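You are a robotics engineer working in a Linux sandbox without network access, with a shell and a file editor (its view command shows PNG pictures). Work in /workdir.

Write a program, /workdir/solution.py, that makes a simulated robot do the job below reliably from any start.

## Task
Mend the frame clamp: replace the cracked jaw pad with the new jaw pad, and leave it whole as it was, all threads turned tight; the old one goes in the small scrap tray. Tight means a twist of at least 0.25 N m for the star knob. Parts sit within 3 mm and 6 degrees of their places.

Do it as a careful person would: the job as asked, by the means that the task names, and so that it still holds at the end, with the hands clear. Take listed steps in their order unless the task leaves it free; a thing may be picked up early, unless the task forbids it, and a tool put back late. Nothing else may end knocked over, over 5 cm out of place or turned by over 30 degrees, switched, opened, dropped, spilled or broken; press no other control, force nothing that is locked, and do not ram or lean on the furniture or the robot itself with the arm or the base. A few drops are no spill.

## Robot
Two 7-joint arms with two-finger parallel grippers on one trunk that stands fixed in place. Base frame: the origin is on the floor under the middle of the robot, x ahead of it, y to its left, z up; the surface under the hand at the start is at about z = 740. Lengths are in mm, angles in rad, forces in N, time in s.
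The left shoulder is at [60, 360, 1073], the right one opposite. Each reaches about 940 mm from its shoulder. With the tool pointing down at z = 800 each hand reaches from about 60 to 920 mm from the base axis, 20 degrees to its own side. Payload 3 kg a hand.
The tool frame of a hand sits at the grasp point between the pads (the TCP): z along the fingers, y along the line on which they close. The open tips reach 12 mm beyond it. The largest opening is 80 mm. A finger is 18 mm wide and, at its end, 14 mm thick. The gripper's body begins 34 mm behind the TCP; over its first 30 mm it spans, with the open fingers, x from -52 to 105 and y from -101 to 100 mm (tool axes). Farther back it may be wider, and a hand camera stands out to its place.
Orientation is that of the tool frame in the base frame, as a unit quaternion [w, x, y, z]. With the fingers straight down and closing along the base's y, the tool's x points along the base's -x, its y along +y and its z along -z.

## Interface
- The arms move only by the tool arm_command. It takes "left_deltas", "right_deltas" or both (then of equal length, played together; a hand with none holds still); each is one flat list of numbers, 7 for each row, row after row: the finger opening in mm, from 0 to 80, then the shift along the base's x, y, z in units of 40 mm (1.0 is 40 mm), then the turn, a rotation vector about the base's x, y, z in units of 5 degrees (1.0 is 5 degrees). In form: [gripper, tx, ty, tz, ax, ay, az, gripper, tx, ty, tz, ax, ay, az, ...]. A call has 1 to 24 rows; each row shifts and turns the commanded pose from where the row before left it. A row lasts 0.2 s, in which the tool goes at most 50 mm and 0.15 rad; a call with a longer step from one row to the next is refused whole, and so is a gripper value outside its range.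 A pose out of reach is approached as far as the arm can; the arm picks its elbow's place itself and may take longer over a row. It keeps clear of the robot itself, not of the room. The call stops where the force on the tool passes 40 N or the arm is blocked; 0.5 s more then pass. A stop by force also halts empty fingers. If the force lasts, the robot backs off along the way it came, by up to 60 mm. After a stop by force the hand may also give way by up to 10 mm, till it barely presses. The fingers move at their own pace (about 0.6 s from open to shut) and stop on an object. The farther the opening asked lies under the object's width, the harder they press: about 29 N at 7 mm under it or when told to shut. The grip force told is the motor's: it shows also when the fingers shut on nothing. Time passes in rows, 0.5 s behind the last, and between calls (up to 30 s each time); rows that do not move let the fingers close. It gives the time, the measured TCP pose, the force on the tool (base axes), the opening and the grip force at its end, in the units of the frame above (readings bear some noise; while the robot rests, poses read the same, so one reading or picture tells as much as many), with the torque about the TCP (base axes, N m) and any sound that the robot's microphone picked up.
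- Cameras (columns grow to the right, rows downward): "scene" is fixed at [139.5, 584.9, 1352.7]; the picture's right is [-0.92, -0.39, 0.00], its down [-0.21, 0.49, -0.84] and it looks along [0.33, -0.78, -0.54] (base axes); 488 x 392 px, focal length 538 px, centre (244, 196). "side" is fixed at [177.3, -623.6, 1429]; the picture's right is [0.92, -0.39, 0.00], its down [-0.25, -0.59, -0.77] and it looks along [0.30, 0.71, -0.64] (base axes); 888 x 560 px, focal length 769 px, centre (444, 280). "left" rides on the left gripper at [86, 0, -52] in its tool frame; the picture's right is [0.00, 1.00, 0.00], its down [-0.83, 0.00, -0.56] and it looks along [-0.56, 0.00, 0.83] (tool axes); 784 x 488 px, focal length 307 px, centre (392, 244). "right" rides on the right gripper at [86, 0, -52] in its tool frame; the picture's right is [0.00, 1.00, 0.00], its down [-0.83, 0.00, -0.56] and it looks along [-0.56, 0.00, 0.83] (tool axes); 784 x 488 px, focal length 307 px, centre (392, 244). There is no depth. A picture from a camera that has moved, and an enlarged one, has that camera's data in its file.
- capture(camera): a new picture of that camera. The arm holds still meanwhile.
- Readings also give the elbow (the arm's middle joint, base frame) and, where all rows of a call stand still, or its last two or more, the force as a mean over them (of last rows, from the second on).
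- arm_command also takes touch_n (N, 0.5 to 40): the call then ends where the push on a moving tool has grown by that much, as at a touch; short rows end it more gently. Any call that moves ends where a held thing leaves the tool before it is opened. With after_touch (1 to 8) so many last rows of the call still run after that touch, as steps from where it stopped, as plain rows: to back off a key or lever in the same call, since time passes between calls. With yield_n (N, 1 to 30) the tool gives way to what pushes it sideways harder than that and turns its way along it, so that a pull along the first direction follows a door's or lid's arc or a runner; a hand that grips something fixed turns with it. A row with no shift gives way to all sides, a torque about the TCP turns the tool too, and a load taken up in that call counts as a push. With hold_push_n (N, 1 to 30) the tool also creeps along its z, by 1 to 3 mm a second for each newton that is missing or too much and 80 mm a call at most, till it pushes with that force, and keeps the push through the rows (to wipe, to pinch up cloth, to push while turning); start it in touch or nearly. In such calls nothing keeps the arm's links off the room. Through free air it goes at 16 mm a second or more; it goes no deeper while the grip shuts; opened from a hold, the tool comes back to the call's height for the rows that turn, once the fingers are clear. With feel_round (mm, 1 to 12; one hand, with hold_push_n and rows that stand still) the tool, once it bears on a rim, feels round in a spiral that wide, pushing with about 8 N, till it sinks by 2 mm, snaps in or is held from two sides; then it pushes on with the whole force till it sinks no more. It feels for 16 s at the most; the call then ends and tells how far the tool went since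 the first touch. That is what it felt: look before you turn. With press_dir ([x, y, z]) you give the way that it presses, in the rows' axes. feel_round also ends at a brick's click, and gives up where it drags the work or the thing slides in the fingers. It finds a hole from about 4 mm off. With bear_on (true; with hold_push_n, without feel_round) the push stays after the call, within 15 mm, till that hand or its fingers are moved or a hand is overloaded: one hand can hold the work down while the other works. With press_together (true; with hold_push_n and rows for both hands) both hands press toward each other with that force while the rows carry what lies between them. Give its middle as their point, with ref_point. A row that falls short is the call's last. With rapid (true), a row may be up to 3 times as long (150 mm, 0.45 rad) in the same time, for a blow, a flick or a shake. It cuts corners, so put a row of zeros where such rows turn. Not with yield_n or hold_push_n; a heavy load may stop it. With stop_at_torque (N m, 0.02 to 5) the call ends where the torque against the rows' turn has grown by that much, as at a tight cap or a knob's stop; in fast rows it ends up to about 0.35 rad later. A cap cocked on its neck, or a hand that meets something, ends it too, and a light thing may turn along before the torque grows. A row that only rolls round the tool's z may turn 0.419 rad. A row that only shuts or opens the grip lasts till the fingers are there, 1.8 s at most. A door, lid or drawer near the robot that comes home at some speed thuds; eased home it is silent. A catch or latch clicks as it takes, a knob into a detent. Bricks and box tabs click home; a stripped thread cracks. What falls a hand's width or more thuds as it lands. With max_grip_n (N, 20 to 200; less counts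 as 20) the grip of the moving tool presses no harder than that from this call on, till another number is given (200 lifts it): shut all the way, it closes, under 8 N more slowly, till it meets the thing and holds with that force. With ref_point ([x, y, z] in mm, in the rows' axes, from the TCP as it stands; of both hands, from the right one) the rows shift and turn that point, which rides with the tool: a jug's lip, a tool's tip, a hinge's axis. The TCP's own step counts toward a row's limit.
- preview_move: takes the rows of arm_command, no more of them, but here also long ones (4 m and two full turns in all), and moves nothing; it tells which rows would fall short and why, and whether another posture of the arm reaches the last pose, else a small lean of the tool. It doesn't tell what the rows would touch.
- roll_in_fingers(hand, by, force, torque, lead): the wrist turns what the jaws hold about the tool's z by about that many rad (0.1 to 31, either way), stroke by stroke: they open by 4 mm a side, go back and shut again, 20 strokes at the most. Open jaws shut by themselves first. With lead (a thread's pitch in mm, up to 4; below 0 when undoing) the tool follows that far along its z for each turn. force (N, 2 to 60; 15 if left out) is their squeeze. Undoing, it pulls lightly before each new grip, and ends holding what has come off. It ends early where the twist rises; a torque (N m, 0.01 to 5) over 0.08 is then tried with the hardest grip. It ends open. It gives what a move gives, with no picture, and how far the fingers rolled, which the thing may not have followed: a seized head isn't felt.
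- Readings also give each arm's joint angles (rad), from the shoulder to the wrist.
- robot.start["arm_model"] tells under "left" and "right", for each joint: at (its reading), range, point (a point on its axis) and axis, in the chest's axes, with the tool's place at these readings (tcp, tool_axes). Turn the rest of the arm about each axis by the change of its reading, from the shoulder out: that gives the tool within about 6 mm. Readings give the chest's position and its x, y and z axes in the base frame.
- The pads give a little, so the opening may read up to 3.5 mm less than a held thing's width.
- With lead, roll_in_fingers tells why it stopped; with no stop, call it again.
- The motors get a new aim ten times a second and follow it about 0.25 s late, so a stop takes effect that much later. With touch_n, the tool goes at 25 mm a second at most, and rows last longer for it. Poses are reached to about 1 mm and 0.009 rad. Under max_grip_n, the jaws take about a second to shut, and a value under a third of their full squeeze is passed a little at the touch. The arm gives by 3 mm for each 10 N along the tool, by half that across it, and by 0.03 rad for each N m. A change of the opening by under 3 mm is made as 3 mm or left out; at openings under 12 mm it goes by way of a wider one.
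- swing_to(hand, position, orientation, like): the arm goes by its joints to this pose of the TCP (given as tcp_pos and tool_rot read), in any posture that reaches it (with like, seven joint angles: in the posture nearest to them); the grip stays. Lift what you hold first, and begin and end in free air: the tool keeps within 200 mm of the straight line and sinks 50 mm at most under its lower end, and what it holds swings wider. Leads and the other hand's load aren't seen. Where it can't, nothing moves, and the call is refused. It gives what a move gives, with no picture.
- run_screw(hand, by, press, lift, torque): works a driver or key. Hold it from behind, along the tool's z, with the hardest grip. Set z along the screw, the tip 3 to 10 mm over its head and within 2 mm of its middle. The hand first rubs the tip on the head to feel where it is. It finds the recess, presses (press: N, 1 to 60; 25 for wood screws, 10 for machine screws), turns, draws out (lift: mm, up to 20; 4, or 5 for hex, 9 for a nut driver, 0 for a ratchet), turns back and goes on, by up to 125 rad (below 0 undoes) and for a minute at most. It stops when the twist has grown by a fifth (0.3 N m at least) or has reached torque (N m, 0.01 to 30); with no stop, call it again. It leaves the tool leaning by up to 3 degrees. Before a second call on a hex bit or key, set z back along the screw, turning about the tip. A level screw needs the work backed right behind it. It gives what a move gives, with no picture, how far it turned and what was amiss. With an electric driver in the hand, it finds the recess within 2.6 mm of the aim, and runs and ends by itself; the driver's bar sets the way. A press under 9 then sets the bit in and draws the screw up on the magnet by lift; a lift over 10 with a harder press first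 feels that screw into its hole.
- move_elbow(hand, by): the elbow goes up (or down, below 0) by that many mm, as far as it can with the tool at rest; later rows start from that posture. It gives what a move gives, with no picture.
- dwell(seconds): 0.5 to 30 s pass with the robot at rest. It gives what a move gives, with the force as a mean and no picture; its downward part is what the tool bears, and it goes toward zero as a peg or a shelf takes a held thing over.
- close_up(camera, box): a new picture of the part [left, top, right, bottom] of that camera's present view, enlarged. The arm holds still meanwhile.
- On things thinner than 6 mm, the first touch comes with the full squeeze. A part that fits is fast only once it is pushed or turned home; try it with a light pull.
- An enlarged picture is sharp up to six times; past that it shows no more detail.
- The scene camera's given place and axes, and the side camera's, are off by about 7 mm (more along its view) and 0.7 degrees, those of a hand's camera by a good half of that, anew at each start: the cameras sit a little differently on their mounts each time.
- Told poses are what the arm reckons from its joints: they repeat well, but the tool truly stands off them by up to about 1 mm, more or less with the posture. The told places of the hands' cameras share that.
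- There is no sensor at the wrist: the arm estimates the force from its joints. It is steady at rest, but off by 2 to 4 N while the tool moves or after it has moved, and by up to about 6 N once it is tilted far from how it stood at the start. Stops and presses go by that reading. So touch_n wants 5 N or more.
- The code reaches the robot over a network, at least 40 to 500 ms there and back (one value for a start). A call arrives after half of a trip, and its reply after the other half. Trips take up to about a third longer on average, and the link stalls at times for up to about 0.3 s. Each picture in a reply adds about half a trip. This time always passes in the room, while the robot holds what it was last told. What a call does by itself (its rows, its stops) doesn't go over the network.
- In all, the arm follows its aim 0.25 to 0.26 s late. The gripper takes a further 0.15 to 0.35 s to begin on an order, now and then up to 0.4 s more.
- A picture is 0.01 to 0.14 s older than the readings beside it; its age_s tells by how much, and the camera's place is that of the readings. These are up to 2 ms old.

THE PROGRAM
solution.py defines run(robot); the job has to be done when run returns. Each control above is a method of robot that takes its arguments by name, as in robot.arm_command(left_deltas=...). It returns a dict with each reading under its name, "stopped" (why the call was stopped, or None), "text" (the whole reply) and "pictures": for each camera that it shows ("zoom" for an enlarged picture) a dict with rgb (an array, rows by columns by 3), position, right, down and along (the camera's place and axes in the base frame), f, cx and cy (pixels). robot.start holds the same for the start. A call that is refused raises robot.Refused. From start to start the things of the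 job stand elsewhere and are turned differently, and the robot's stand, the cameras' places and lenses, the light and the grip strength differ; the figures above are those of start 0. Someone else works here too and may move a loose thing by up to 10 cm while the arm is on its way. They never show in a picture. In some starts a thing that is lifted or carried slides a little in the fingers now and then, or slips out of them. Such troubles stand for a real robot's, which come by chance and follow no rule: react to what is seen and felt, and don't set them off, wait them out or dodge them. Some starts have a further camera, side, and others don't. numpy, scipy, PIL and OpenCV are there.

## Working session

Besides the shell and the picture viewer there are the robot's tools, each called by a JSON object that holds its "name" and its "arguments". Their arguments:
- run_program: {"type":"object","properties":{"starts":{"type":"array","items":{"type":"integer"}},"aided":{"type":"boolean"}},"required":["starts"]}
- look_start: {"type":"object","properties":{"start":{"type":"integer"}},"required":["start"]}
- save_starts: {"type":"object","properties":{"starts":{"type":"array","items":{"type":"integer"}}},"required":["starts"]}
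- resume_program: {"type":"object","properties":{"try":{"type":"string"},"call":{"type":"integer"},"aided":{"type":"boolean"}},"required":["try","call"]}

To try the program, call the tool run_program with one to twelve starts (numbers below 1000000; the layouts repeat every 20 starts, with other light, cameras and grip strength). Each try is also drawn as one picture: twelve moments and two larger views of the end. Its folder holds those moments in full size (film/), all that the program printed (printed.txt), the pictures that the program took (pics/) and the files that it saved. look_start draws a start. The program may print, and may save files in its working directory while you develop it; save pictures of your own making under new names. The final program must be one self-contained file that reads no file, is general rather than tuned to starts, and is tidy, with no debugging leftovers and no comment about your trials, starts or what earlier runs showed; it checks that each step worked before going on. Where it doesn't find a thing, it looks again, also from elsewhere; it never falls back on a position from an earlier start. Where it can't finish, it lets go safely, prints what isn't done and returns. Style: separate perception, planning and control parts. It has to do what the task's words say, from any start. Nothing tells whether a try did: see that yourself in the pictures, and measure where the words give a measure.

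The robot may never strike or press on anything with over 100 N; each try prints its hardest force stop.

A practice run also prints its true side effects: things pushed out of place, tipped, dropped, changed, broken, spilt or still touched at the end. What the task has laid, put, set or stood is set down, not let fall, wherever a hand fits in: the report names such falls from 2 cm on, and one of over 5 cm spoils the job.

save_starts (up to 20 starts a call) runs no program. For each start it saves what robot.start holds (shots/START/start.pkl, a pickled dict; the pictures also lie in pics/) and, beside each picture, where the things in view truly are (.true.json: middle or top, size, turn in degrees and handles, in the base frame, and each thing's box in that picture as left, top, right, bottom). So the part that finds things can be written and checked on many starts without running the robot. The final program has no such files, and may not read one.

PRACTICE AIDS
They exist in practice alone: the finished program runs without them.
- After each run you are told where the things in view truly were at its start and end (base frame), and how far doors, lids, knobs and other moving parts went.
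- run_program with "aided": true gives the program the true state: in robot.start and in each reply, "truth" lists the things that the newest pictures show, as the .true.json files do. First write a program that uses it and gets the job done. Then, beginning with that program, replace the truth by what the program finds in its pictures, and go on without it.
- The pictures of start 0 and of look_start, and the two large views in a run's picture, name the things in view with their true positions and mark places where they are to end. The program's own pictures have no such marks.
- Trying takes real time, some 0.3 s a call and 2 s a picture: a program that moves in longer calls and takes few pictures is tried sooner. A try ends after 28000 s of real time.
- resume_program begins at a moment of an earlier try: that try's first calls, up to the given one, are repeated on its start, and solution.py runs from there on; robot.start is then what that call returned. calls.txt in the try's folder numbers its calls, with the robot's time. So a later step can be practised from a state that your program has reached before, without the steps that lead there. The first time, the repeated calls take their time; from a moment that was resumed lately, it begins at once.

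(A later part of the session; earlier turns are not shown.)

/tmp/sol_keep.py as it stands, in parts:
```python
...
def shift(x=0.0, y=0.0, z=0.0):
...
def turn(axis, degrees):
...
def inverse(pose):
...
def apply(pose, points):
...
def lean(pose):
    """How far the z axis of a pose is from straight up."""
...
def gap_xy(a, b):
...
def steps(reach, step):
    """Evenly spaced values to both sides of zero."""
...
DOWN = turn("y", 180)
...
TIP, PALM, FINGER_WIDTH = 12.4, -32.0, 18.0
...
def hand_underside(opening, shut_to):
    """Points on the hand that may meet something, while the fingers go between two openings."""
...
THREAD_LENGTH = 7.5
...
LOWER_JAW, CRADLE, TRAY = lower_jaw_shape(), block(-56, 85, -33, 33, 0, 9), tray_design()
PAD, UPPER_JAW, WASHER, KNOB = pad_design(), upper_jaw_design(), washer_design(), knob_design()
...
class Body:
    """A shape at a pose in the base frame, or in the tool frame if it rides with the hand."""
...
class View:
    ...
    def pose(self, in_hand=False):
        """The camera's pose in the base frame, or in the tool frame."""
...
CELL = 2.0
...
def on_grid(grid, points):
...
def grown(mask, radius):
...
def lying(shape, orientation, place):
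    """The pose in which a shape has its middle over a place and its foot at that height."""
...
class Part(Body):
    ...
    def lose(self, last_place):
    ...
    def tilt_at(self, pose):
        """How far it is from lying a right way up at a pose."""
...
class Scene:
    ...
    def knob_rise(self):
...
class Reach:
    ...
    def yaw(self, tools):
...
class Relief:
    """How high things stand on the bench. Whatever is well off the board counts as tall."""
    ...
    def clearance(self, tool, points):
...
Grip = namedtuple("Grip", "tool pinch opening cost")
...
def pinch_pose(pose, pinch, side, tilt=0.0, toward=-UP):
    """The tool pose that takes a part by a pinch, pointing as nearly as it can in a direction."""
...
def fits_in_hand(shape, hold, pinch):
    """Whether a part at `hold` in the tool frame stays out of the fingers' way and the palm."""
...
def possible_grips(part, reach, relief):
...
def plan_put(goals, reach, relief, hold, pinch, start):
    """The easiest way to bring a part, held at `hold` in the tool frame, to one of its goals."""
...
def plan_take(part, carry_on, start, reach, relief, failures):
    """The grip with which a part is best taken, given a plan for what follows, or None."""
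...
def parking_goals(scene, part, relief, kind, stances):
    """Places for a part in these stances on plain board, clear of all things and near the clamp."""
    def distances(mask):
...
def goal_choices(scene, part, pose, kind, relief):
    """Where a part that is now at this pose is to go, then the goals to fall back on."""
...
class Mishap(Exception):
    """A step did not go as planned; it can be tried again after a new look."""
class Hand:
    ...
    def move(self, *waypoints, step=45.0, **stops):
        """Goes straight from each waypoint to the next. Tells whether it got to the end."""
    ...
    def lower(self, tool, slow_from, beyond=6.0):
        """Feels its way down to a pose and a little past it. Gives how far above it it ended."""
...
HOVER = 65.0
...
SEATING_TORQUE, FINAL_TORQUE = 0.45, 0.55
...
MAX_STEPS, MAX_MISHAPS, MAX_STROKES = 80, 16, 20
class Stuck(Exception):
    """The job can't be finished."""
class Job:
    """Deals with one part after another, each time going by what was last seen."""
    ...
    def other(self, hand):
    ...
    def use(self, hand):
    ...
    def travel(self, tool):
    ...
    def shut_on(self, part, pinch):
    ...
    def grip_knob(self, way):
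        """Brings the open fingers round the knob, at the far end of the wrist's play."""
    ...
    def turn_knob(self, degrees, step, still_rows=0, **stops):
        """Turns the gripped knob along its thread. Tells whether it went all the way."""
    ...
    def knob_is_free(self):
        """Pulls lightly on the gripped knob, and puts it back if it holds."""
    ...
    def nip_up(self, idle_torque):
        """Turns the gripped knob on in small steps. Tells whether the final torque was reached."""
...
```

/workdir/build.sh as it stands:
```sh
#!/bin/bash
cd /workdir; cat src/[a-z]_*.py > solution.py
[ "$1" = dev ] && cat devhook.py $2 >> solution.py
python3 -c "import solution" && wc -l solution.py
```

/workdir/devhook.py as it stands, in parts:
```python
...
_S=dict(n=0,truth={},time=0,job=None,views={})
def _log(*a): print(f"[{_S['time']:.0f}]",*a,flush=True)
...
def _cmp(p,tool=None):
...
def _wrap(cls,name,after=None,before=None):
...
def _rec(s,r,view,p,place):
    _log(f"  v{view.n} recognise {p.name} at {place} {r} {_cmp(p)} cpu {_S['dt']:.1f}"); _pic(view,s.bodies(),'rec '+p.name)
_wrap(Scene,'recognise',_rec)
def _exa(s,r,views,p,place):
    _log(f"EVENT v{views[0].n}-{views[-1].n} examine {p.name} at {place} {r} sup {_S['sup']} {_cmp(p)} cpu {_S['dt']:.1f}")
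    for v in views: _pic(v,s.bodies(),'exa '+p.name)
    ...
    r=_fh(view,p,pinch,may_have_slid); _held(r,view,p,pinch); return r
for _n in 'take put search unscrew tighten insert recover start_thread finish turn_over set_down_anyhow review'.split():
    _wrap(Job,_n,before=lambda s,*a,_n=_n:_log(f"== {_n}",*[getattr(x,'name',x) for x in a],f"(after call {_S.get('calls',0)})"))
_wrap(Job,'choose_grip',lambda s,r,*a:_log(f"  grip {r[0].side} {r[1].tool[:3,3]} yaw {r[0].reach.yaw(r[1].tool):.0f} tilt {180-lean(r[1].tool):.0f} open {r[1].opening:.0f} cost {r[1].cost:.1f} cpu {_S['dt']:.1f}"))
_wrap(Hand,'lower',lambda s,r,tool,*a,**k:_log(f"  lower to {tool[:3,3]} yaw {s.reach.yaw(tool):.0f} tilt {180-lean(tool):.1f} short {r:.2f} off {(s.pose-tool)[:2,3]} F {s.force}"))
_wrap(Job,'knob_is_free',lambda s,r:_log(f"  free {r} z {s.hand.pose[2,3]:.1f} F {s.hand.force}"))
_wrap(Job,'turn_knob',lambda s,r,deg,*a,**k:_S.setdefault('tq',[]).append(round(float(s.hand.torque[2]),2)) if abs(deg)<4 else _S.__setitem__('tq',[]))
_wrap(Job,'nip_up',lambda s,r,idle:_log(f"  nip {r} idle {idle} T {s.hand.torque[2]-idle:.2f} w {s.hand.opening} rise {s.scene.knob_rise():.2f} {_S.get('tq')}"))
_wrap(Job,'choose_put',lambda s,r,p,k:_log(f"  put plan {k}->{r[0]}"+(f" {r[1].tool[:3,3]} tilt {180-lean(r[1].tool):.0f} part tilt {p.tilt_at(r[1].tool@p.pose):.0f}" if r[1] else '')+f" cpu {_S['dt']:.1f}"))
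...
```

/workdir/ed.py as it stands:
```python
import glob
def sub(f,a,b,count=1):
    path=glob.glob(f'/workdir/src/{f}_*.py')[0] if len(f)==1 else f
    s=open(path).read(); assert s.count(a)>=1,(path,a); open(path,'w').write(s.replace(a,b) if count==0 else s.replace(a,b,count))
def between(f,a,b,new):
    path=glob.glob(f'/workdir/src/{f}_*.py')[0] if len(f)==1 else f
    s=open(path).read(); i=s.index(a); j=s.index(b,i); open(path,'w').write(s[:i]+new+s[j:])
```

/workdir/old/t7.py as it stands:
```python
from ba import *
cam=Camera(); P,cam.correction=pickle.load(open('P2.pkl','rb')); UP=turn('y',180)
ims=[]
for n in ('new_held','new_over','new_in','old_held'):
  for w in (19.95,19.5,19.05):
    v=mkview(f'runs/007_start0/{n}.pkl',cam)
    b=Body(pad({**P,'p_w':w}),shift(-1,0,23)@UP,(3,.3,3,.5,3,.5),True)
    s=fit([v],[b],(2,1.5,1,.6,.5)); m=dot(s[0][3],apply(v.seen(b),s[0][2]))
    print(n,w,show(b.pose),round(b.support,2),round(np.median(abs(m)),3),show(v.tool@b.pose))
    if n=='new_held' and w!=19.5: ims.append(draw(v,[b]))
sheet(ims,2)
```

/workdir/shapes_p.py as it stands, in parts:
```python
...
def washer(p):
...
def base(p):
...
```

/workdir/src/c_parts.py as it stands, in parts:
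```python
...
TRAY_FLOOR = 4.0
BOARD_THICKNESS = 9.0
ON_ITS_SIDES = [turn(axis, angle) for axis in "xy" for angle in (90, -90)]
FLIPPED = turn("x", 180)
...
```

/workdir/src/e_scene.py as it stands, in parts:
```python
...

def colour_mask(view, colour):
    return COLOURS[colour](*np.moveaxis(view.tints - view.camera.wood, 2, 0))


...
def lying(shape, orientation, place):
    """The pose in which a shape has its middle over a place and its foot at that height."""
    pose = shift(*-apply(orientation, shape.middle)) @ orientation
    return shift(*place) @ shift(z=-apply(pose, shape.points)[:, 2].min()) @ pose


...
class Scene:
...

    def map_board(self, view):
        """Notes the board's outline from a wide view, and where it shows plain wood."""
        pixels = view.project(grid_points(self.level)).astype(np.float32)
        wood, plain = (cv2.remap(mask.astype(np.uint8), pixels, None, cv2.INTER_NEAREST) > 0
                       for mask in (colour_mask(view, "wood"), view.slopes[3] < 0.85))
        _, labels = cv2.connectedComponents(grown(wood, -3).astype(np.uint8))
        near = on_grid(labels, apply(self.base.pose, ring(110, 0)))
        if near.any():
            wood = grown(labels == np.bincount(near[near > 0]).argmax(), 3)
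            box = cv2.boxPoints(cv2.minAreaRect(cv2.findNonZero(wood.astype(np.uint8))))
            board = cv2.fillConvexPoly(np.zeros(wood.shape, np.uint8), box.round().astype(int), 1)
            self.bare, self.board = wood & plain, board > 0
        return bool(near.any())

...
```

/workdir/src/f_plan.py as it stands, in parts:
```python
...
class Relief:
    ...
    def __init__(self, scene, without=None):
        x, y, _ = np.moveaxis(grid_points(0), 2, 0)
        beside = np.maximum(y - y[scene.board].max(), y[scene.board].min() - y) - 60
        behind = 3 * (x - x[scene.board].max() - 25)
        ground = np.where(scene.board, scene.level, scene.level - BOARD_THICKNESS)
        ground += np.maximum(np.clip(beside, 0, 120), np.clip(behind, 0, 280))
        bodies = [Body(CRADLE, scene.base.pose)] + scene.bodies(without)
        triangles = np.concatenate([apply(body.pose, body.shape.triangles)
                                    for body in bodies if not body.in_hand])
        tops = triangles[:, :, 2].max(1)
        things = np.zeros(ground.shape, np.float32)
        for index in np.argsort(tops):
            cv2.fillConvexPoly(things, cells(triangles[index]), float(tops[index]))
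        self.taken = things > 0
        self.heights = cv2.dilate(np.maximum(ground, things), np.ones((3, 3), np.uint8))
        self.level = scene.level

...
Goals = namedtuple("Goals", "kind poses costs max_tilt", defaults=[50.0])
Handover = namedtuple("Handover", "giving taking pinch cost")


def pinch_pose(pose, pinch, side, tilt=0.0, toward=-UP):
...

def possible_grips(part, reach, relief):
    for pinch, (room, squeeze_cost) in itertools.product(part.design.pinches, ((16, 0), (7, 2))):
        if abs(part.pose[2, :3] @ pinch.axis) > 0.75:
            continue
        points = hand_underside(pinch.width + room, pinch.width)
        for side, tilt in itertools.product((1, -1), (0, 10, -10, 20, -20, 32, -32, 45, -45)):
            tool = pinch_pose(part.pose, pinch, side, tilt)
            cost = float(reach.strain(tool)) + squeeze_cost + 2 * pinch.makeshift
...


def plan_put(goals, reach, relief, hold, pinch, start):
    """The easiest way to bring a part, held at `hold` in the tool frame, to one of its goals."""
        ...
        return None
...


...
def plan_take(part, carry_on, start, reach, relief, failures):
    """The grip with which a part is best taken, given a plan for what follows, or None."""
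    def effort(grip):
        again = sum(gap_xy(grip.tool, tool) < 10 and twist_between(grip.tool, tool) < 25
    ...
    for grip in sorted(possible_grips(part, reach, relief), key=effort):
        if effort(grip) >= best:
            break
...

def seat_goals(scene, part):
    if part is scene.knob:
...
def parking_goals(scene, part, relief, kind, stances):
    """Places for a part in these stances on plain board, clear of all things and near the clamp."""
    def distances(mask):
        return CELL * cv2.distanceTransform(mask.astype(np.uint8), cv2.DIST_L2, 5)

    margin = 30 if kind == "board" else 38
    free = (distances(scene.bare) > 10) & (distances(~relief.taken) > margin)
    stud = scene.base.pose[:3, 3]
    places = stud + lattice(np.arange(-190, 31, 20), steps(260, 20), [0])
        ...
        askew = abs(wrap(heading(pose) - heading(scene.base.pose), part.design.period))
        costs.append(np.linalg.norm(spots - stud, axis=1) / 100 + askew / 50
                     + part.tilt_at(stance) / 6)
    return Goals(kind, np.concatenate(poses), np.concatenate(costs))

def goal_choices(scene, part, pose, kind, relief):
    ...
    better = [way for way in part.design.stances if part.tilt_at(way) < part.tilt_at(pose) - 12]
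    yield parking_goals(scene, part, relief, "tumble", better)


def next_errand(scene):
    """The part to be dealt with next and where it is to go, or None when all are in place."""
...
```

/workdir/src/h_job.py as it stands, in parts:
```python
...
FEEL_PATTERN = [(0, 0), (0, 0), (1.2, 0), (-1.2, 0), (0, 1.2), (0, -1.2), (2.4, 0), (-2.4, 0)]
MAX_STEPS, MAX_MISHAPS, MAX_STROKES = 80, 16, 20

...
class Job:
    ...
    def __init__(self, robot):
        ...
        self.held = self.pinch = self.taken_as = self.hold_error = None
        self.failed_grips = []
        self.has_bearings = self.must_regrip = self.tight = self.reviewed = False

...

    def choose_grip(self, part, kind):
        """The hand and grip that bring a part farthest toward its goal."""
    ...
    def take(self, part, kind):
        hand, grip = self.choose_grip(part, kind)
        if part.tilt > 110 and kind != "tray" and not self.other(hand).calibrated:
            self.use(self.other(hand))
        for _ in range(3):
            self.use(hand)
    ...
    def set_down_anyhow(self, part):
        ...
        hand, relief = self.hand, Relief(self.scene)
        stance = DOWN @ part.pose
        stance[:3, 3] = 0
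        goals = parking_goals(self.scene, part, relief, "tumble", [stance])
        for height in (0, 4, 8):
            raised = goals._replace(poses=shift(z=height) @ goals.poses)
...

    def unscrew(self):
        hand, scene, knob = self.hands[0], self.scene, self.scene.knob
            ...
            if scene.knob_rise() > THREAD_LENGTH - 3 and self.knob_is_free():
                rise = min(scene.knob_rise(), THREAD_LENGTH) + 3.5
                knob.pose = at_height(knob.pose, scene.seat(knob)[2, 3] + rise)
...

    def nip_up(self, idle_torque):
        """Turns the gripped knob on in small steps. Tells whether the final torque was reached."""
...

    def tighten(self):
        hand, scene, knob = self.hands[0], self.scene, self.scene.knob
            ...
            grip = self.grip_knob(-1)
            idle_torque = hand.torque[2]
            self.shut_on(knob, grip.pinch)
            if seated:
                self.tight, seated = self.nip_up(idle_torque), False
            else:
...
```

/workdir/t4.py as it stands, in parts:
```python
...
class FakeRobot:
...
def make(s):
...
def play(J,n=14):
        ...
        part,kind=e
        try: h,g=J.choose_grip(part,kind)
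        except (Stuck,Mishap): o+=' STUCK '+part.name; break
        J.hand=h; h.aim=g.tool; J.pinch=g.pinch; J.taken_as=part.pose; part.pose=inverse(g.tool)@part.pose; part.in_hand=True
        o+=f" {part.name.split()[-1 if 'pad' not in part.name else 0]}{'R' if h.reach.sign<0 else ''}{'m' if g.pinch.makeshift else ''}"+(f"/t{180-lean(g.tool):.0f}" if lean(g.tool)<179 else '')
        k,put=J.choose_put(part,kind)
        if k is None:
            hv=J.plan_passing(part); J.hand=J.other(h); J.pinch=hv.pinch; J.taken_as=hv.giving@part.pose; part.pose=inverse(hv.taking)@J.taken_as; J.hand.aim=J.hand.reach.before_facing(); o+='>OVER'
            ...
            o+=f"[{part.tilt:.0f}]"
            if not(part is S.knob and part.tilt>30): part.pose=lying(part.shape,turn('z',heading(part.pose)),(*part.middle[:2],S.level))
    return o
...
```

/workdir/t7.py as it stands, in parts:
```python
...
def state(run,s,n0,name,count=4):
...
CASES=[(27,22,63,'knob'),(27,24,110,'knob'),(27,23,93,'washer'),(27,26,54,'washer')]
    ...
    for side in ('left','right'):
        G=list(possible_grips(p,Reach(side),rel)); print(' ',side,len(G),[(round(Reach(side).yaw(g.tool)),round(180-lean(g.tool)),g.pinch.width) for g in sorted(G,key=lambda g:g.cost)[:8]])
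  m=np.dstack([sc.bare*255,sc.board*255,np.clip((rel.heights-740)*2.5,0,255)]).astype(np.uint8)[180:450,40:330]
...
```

View /workdir/v/a.png

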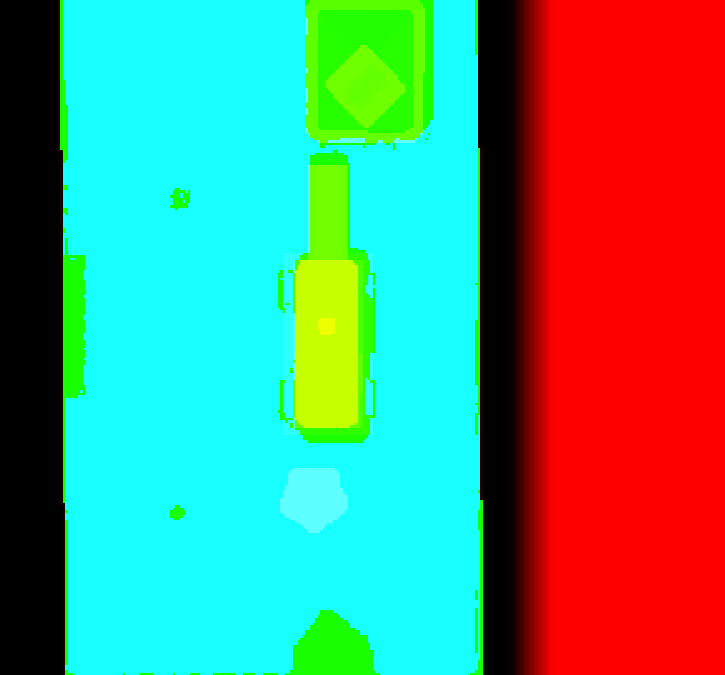

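```bash
cd /workdir && cat > /tmp/e1.py <<'EOF'
from ed import *
sub('c','BOARD_THICKNESS = 9.0\n','BOARD_THICKNESS, PEG_HEIGHT = 9.0, 16.0\n')
sub('e','''def colour_mask(view''','''def distances(mask):
    """How far each cell of the grid is from the edge of a region."""
    return CELL * cv2.distanceTransform(mask.astype(np.uint8), cv2.DIST_L2, 5)


def colour_mask(view''')
sub('e','''    def map_board(self, view):''','''    def pegs(self):
        """The small spots within the board that are not plain wood."""
        spots = (grown(self.board, -4) & ~self.bare).astype(np.uint8)
        _, labels, stats, _ = cv2.connectedComponentsWithStats(spots)
        area = stats[:, cv2.CC_STAT_AREA] * CELL ** 2
        return ((area > 60) & (area < 700))[labels]

    def map_board(self, view):''')
sub('f','''    def distances(mask):
        return CELL * cv2.distanceTransform(mask.astype(np.uint8), cv2.DIST_L2, 5)

''','')
sub('f','''        bodies = [Body(CRADLE''','''        ground += PEG_HEIGHT * scene.pegs()
        bodies = [Body(CRADLE''')
sub('f','''Handover = namedtuple("Handover", "giving taking pinch cost")
''','''Handover = namedtuple("Handover", "giving taking pinch cost")
Drag = namedtuple("Drag", "tool way cost")
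''')
between('f','''    def effort(grip):''','''        if effort(grip) >= best''','''    def times_failed(grip):
        return sum(gap_xy(grip.tool, tool) < 10 and abs(grip.tool[:3, 1] @ tool[:3, 1]) > 0.9
                   for tool in failures)

    def effort(grip):
        return grip.cost + times_failed(grip) + abs(reach.yaw(grip.tool) - reach.yaw(start)) / 400

    best, chosen = np.inf, None
    grips = [grip for grip in possible_grips(part, reach, relief) if times_failed(grip) < 3]
    for grip in sorted(grips, key=effort):
''')
sub('f','''def seat_goals(''','''def plan_drag(part, reach, relief):
    """How the shut fingertips can draw a part by its top to where there is more room, or None."""
    def snags(way):
        return np.sum(on_grid(relief.heights, points + way) > points[:, 2] + 2)

    def along(way):
        return np.outer(np.linspace(0, 1, 16), way)

    points, hand = part.points, hand_underside(0, 0)
    top = points[points[:, 2] > points[:, 2].max() - 1.5].mean(0)
    room = distances(np.abs(relief.heights - relief.level - 2) < 4)
    ways = [(length / 6 - min(on_grid(room, top + length * spin[:3, 0]), 90), length * spin[:3, 0])
            for length in (25, 45, 70, 100, 130) for spin in spins(15)]
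    tools = [shift(*top) @ spin @ DOWN @ turn("y", tilt) @ shift(np.sign(tilt) * 9, 0, -TIP)
             for spin in spins(15) for tilt in (0, 20, -20, 35, -35, 48, -48)]
    tools = sorted((tool for tool in tools if relief.clearance(tool, hand) > 2), key=reach.strain)
    for cost, way in sorted(ways, key=lambda option: option[0]):
        if max(map(snags, along(way))) > snags(0):
            continue
        for tool in tools:
            path = [shift(*place) @ tool for place in along(way)]
            strain = reach.strain(np.array(path)).max()
            if strain < np.inf and all(relief.clearance(pose, hand) > 2 for pose in path):
                return Drag(tool, way, cost / 10 + strain)
    return None


def seat_goals(''')
between('h','''    def choose_grip(self''','''        if part.tilt > 110''','''    def cheapest(self, plan_for):
        """The hand that has the best plan, and that plan; both are None if neither has one."""
        def cost(option):
            hand, plan = option
            return plan.cost + 4 * self.hands.index(hand) + 1.5 * (hand is not self.hand)

        options = [(hand, plan_for(hand)) for hand in self.hands]
        return min((option for option in options if option[1] is not None),
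                   key=cost, default=(None, None))

    def choose_grip(self, part, kind):
        """The hand and grip that bring a part farthest toward its goal."""
        def best(carry_on):
            return self.cheapest(lambda hand: plan_take(
                part, carry_on(hand), hand.aim, hand.reach, relief, self.failed_grips))

        relief = Relief(self.scene, part)
        for goals in goal_choices(self.scene, part, part.pose, kind, relief):
            hand, grip = best(lambda hand: partial(plan_put, goals, hand.reach, relief))
            if grip is not None:
                return hand, grip
        return best(lambda hand: partial(plan_handover, part, hand.reach, self.other(hand).reach))

    def draw_out(self, part):
        """Draws a part that no hand can take away from what hems it in."""
        relief = Relief(self.scene, part)
        hand, drag = self.cheapest(lambda hand: plan_drag(part, hand.reach, relief))
        self.drags += 1
        if drag is None or self.drags > MAX_DRAGS:
            raise Stuck(f"no hand can take the {part.name} where it lies")
        self.use(hand)
        hand.order = 0.0
        self.travel(shift(z=HOVER) @ drag.tool)
        part.lose(part.middle + drag.way)
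        if abs(hand.lower(drag.tool, slow_from=6)) < 4:
            pressing = shift(z=-1.5) @ hand.aim
            hand.move(pressing)
            hand.move(shift(*drag.way) @ pressing, step=5, touch_n=14)
        hand.move(shift(z=HOVER) @ hand.aim, step=15)

    def take(self, part, kind):
        hand, grip = self.choose_grip(part, kind)
        if grip is None:
            if not part.fell:
                self.draw_out(part)
            part.fell = False
            return
''')
sub('h','''            hand, grip = self.choose_grip(part, kind)
            above =''','''            hand, grip = self.choose_grip(part, kind)
            if grip is None:
                return
            above =''')
sub('h','MAX_STEPS, MAX_MISHAPS, MAX_STROKES = 80, 16, 20','MAX_STEPS, MAX_MISHAPS, MAX_STROKES, MAX_DRAGS = 90, 16, 20, 6')
sub('h','        self.failed_grips = []\n','        self.failed_grips, self.drags = [], 0\n')
between('h','''    def unscrew(self):''','''                rise = min(''','''    def comes_off(self):
        return self.scene.knob_rise() > THREAD_LENGTH - 3 and self.knob_is_free()

    def unscrew(self):
        hand, scene, knob = self.hands[0], self.scene, self.scene.knob
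        self.tight = self.reviewed = False
        for stroke in range(MAX_STROKES):
            grip = self.grip_knob(1)
            self.shut_on(knob, grip.pinch)
            is_loose = stroke == 0 and self.comes_off()
            if not is_loose and not self.turn_knob(self.stroke(1), 22):
                raise Mishap("the star knob does not turn")
            if is_loose or self.comes_off():
''')
between('h','''    def nip_up(self''','''    def tighten''','''    def nip_up(self):
        """Turns the gripped knob on in small steps. Tells whether the final torque was reached."""
        hand, opening, torques = self.hand, self.hand.opening, [0.0, 0.0]
        for _ in range(24):
            self.turn_knob(-2.5, 2.5, still_rows=2)
            torques.append(hand.torque[2])
            if np.mean(torques[-3:]) > FINAL_TORQUE:
                return True
            if hand.opening > opening + 0.5:
                return max(torques[-3:]) > FINAL_TORQUE
        return False

''')
sub('h','''            idle_torque = hand.torque[2]
''','')
sub('h','self.nip_up(idle_torque)','self.nip_up()')
sub('devhook.py','''lambda s,r,idle:_log(f"  nip {r} idle {idle} T {s.hand.torque[2]-idle:.2f} w''','''lambda s,r:_log(f"  nip {r} w''')
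sub('devhook.py','''lambda s,r,*a:_log(f"  grip {r[0].side}''','''lambda s,r,*a:_log("EVENT no grip" if r[0] is None else f"  grip {r[0].side}''')
sub('devhook.py',"set_down_anyhow review'","set_down_anyhow review draw_out'")
sub('devhook.py','''_wrap(Job,'turn_knob',''','''_wrap(Job,'cheapest',lambda s,r,*a:isinstance(r[1],Drag) and _log(f"EVENT drag {r[0].side} {r[1].tool[:3,3]} tilt {180-lean(r[1].tool):.0f} way {r[1].way}"))
_wrap(Job,'turn_knob',''')
sub('devhook.py',"{r} sup {_S['sup']} {_cmp(p)} cpu","{r} {_cmp(p)} cpu")
sub('t4.py','''        try: h,g=J.choose_grip(part,kind)
        except (Stuck,Mishap): o+=' STUCK '+part.name; break
''','''        h,g=J.choose_grip(part,kind)
        if g is None:
            rel=Relief(S,part); h,d=J.cheapest(lambda hand:plan_drag(part,hand.reach,rel))
            if d is None: o+=' STUCK '+part.name; break
            o+=f" DRAG{h.side[0]}/t{180-lean(d.tool):.0f}{d.way[:2].round()}"; part.pose=shift(*d.way)@part.pose; continue
''')
EOF
PYTHONPATH=.:$PYTHONPATH python3 /tmp/e1.py && cat > /tmp/p.py <<'EOF'
from t7 import *
from t4 import FakeRobot,play
for a in CASES:
    sc,p=state(*a); J=Job(FakeRobot()); J.scene=sc; t0=time.time()
    print(a,p.middle,sc.pegs().sum(),play(J,4),'%.0fs'%(time.time()-t0))
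EOF
PYTHONPATH=.:$PYTHONPATH python3 /tmp/p.py
```

```text
(27, 22, 63, 'knob') [ 552.5 -168.7  771.2] 108  DRAGl/t0[-92.  92.] knobm/t32>tumble/t11[47] knobm/t20>board/t27 knob>seat 7s
(27, 24, 110, 'knob') [635.5  75.5 768.9] 62  DRAGl/t0[-18.  18.] DRAGl/t0[ 0. 25.] DRAGl/t0[ 0. 25.] DRAGl/t0[-34. 126.] 8s
(27, 23, 93, 'washer') [425.8  22.6 751.5] 76  DRAGl/t20[-61. -35.] washer>seat/t2 knob>seat 1s
(27, 26, 54, 'washer') [ 449.8 -163.6  750.8] 105  DRAGl/t20[ -65. -113.] washer>seat knob>seat 1s
```

```bash
cd /workdir && cat > /tmp/e1.py <<'EOF'
from ed import *
between('f','def plan_drag(','def seat_goals(','''def plan_drag(part, reach, relief):
    """How the shut fingertips can draw a part by its top to where there is more room, or None."""
    def along(way):
        return np.outer(np.linspace(0, 1, 16), way)

    def snags(way):
        return np.sum(on_grid(relief.heights, points + way) > points[:, 2] + 2)

    def cost(way):
        has_grip = any(possible_grips(part.design, shift(*way) @ part.pose, reach, relief))
        return np.linalg.norm(way) / 40 - min(on_grid(room, top + way), 80) / 10 - 8 * has_grip

    points, hand = part.points, hand_underside(0, 0)
    top = points[points[:, 2] > points[:, 2].max() - 1.5].mean(0)
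    room = distances(np.abs(relief.heights - relief.level - 2) < 4)
    ways = [length * spin[:3, 0] for length in (25, 50, 85, 130) for spin in spins(15)]
    ways = [way for way in ways if max(map(snags, along(way))) <= snags(0)]
    tools = [shift(*top) @ spin @ DOWN @ turn("y", tilt) @ shift(np.sign(tilt) * 9, 0, -TIP)
             for spin in spins(15) for tilt in (0, 20, -20, 35, -35, 48, -48)]
    tools = sorted((tool for tool in tools if relief.clearance(tool, hand) > 2), key=reach.strain)
    for way, tool in itertools.product(sorted(ways, key=cost), tools):
        path = np.array([shift(*place) @ tool for place in along(way)])
        strain = reach.strain(path).max()
        if strain < np.inf and all(relief.clearance(pose, hand) > 2 for pose in path):
            return Drag(tool, way, cost(way) + strain)
    return None


''')
between('f','def possible_grips(','def plan_put(','''def possible_grips(design, pose, reach, relief):
    """The grips that an arm can take on a part at this pose without touching anything else."""
    for pinch, (room, squeeze_cost) in itertools.product(design.pinches, ((16, 0), (7, 2))):
        if abs(pose[2, :3] @ pinch.axis) > 0.75:
            continue
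        points = hand_underside(pinch.width + room, pinch.width)
        for side, tilt in itertools.product((1, -1), (0, 10, -10, 20, -20, 32, -32, 45, -45)):
            tool = pinch_pose(pose, pinch, side, tilt)
            cost = float(reach.strain(tool)) + squeeze_cost + 2 * pinch.makeshift
            if not np.isfinite(cost):
                continue
            lift = max(0.0, 1.0 - relief.clearance(tool, points)) / -tool[2, 2]
            tool = tool @ shift(z=-lift)
            if (lift <= pinch.spare and relief.clearance(tool, points) > 0.5
                    and fits_in_hand(design.shape, inverse(tool) @ pose, pinch)):
                yield Grip(tool, pinch, pinch.width + room, cost + lift / 8 + abs(tool[2, 1]) * 6)


''')
sub('f','''    grips = [grip for grip in possible_grips(part, reach, relief) if times_failed(grip) < 3]
    for grip in sorted(grips, key=effort):
''','''    grips = possible_grips(part.design, part.pose, reach, relief)
    for grip in sorted((grip for grip in grips if times_failed(grip) < 3), key=effort):
''')
sub('t7.py','possible_grips(p,','possible_grips(p.design,p.pose,')
EOF
PYTHONPATH=.:$PYTHONPATH python3 /tmp/e1.py && PYTHONPATH=.:$PYTHONPATH python3 /tmp/p.py; cat > t8.py <<'EOF'
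from t4 import *
from multiprocessing import Pool
cases=[('knob','y',180),('knob','y',-47),('knob','y',-90),('knob','y',0),('washer','x',0),('washer','x',0),('washer','x',90),('jaw','x',0),('jaw','x',90),('jaw','x',180),('new_pad','x',0),('new_pad','x',90),('new_pad','y',90),('new_pad','x',180),('old_pad','x',90),('old_pad','x',0)]
def one(k):
    rng=np.random.default_rng(k); name,ax,an=cases[k%len(cases)]
    s=int(rng.integers(1,13)); J=make(s); S=J.scene; p=getattr(S,name)
    play(J,{'knob':8,'washer':8,'jaw':8,'new_pad':4,'old_pad':3}[name])
    if name in('washer','jaw'): S.knob.pose=lying(KNOB.shape,np.eye(4),S.base.pose[:3,3]+(-10,140,0))
    if name=='jaw': S.washer.pose=lying(WASHER.shape,np.eye(4),S.base.pose[:3,3]+(-100,0,0))
    p.pose=None; rel=Relief(S)
    while True:
        pl=S.base.pose[:3,3]+(rng.uniform(-100,100),rng.uniform(-200,160),0)
        P=lying(p.shape,turn('z',rng.uniform(0,360))@turn(ax,an),pl); pts=apply(P,p.shape.points)
        if not on_grid(rel.taken,pts).any() and on_grid(S.board,pts).all(): break
    p.pose=P; t0=time.time(); o=play(J,5)
    return f"{k} {name} {ax}{an} s{s} {(pl[:2]-S.base.pose[:2,3]).round()} {o[:130]} {time.time()-t0:.0f}s"
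if __name__=='__main__':
    with Pool(int(sys.argv[3]) if len(sys.argv)>3 else 4) as P:
        R=P.map(one,range(int(sys.argv[1]),int(sys.argv[2])),1)
    print(len(R),'drag',sum('DRAG' in r for r in R)); print('\n'.join(r for r in R if 'STUCK' in r or r.count('DRAG')>1 or not('>seat' in r or '>tray' in r)))
EOF
nproc; OMP_NUM_THREADS=1 OPENBLAS_NUM_THREADS=1 timeout 550 python3 t8.py 0 96
```

```text
(27, 22, 63, 'knob') [ 552.5 -168.7  771.2] 108  DRAGl/t0[-92.  92.] knobm/t32>tumble/t11[47] knobm/t20>board/t27 knob>seat 7s
(27, 24, 110, 'knob') [635.5  75.5 768.9] 62  DRAGl/t0[-43. -74.] DRAGl/t0[25.  0.] DRAGl/t0[-24.   6.] DRAGl/t0[24. -6.] 19s
(27, 23, 93, 'washer') [425.8  22.6 751.5] 76  DRAGl/t20[-50.   0.] washer>seat/t2 knob>seat 4s
(27, 26, 54, 'washer') [ 449.8 -163.6  750.8] 105  DRAGl/t20[-92.  92.] washer>seat knob>seat 4s
2
96 drag 28
7 jaw x0 s12 [79. 79.]  DRAGl/t0[ 0. 25.] DRAGl/t0[-22.  82.] jaw>seat washer>seat knob>seat 8s
12 new_pad y90 s8 [  89. -132.]  DRAGl/t0[-13.  48.] DRAGl/t0[ 6. 24.] DRAGl/t0[ -6. -24.] DRAGl/t0[ 6. 24.] DRAGl/t0[ -6. -24.] 13s
27 new_pad x90 s1 [86. 84.]  DRAGl/t0[-6. 24.] DRAGl/t0[-12.  22.] DRAGl/t0[ 0. 25.] DRAGl/t0[-13.  48.] new/t32>tumble/t30[28] 13s
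34 knob y-90 s1 [  74. -113.]  DRAGl/t0[-22.  12.] DRAGl/t0[ 22. -13.] DRAGl/t0[-22.  12.] DRAGl/t0[ 22. -13.] DRAGl/t0[-22.  12.] 49s
50 knob y-90 s10 [67. -3.]  DRAGl/t0[13. 22.] DRAGl/t0[ 6. 24.] DRAGl/t0[-34. 126.] knob/t27>tumble/t28[47] knobm/t10>board/t37 39s
68 washer x0 s6 [70. 42.]  STUCK thrust washer 14s
76 new_pad y90 s7 [97. 46.]  DRAGl/t0[-13. -22.] DRAGl/t0[ -6. -24.] DRAGl/t0[ 6. 24.] DRAGl/t0[ -6. -24.] DRAGl/t0[ 6. 24.] 14s
```

```bash
cd /workdir && cat > /tmp/e1.py <<'EOF'
from ed import *
sub('f','''    margin = 30 if kind == "board" else 38
    free = (distances(scene.bare) > 10) & (distances(~relief.taken) > margin)
''','''    room = distances(~relief.taken)
    free = (distances(scene.bare) > 10) & (room > 30)
''')
sub('f','''        costs.append(np.linalg.norm(spots - stud, axis=1) / 100 + askew / 50
                     + part.tilt_at(stance) / 6)
''','''        cramped = np.maximum(100 - on_grid(room, spots), 0) * (kind == "tumble")
        costs.append(np.linalg.norm(spots - stud, axis=1) / 100 + askew / 50 + cramped / 15
                     + part.tilt_at(stance) / 6)
''')
sub('f','''    yield parking_goals(scene, part, relief, "tumble", better)
''','''    yield parking_goals(scene, part, relief, "tumble", better)
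    if part.tilt_at(pose) < 135:
        yield parking_goals(scene, part, relief, "tumble", [pose])
''')
sub('e','''    pose = shift(*-apply(orientation, shape.middle)) @ orientation
''','''    pose = shift(*-apply(orientation, shape.middle)) @ orientation
''')
sub('h','''        stance = DOWN @ part.pose
        stance[:3, 3] = 0
        goals = parking_goals(self.scene, part, relief, "tumble", [stance])
''','''        goals = parking_goals(self.scene, part, relief, "tumble", [DOWN @ part.pose])
''')
sub('t4.py','''            if not(part is S.knob and part.tilt>30):''','''            if not(part.tilt>70 or part is S.knob and part.tilt>30):''')
EOF
PYTHONPATH=.:$PYTHONPATH python3 /tmp/e1.py && PYTHONPATH=.:$PYTHONPATH python3 /tmp/p.py; OMP_NUM_THREADS=1 OPENBLAS_NUM_THREADS=1 timeout 550 python3 t8.py 0 96 2
```

```text
(27, 22, 63, 'knob') [ 552.5 -168.7  771.2] 108  DRAGl/t0[-92.  92.] knobm/t32>tumble/t11[47] knobm/t32>board/t15 knob>seat 8s
(27, 24, 110, 'knob') [635.5  75.5 768.9] 62  DRAGl/t0[-43. -74.] knobm/t20>tumble/t20[90] knobm/t32>tumble/t46[12] knob>seat 15s
(27, 23, 93, 'washer') [425.8  22.6 751.5] 76  DRAGl/t20[-50.   0.] washer>seat/t2 knob>seat 4s
(27, 26, 54, 'washer') [ 449.8 -163.6  750.8] 105  DRAGl/t20[-92.  92.] washer>seat knob>seat 4s
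96 drag 19
7 jaw x0 s12 [79. 79.]  DRAGl/t0[ 0. 25.] DRAGl/t0[-22.  82.] jaw>seat washer>seat knob>seat 3s
68 washer x0 s6 [70. 42.]  STUCK thrust washer 6s
```

```bash
cd /workdir && ./build.sh dev chaos.py
```

```text
2312 solution.py
```

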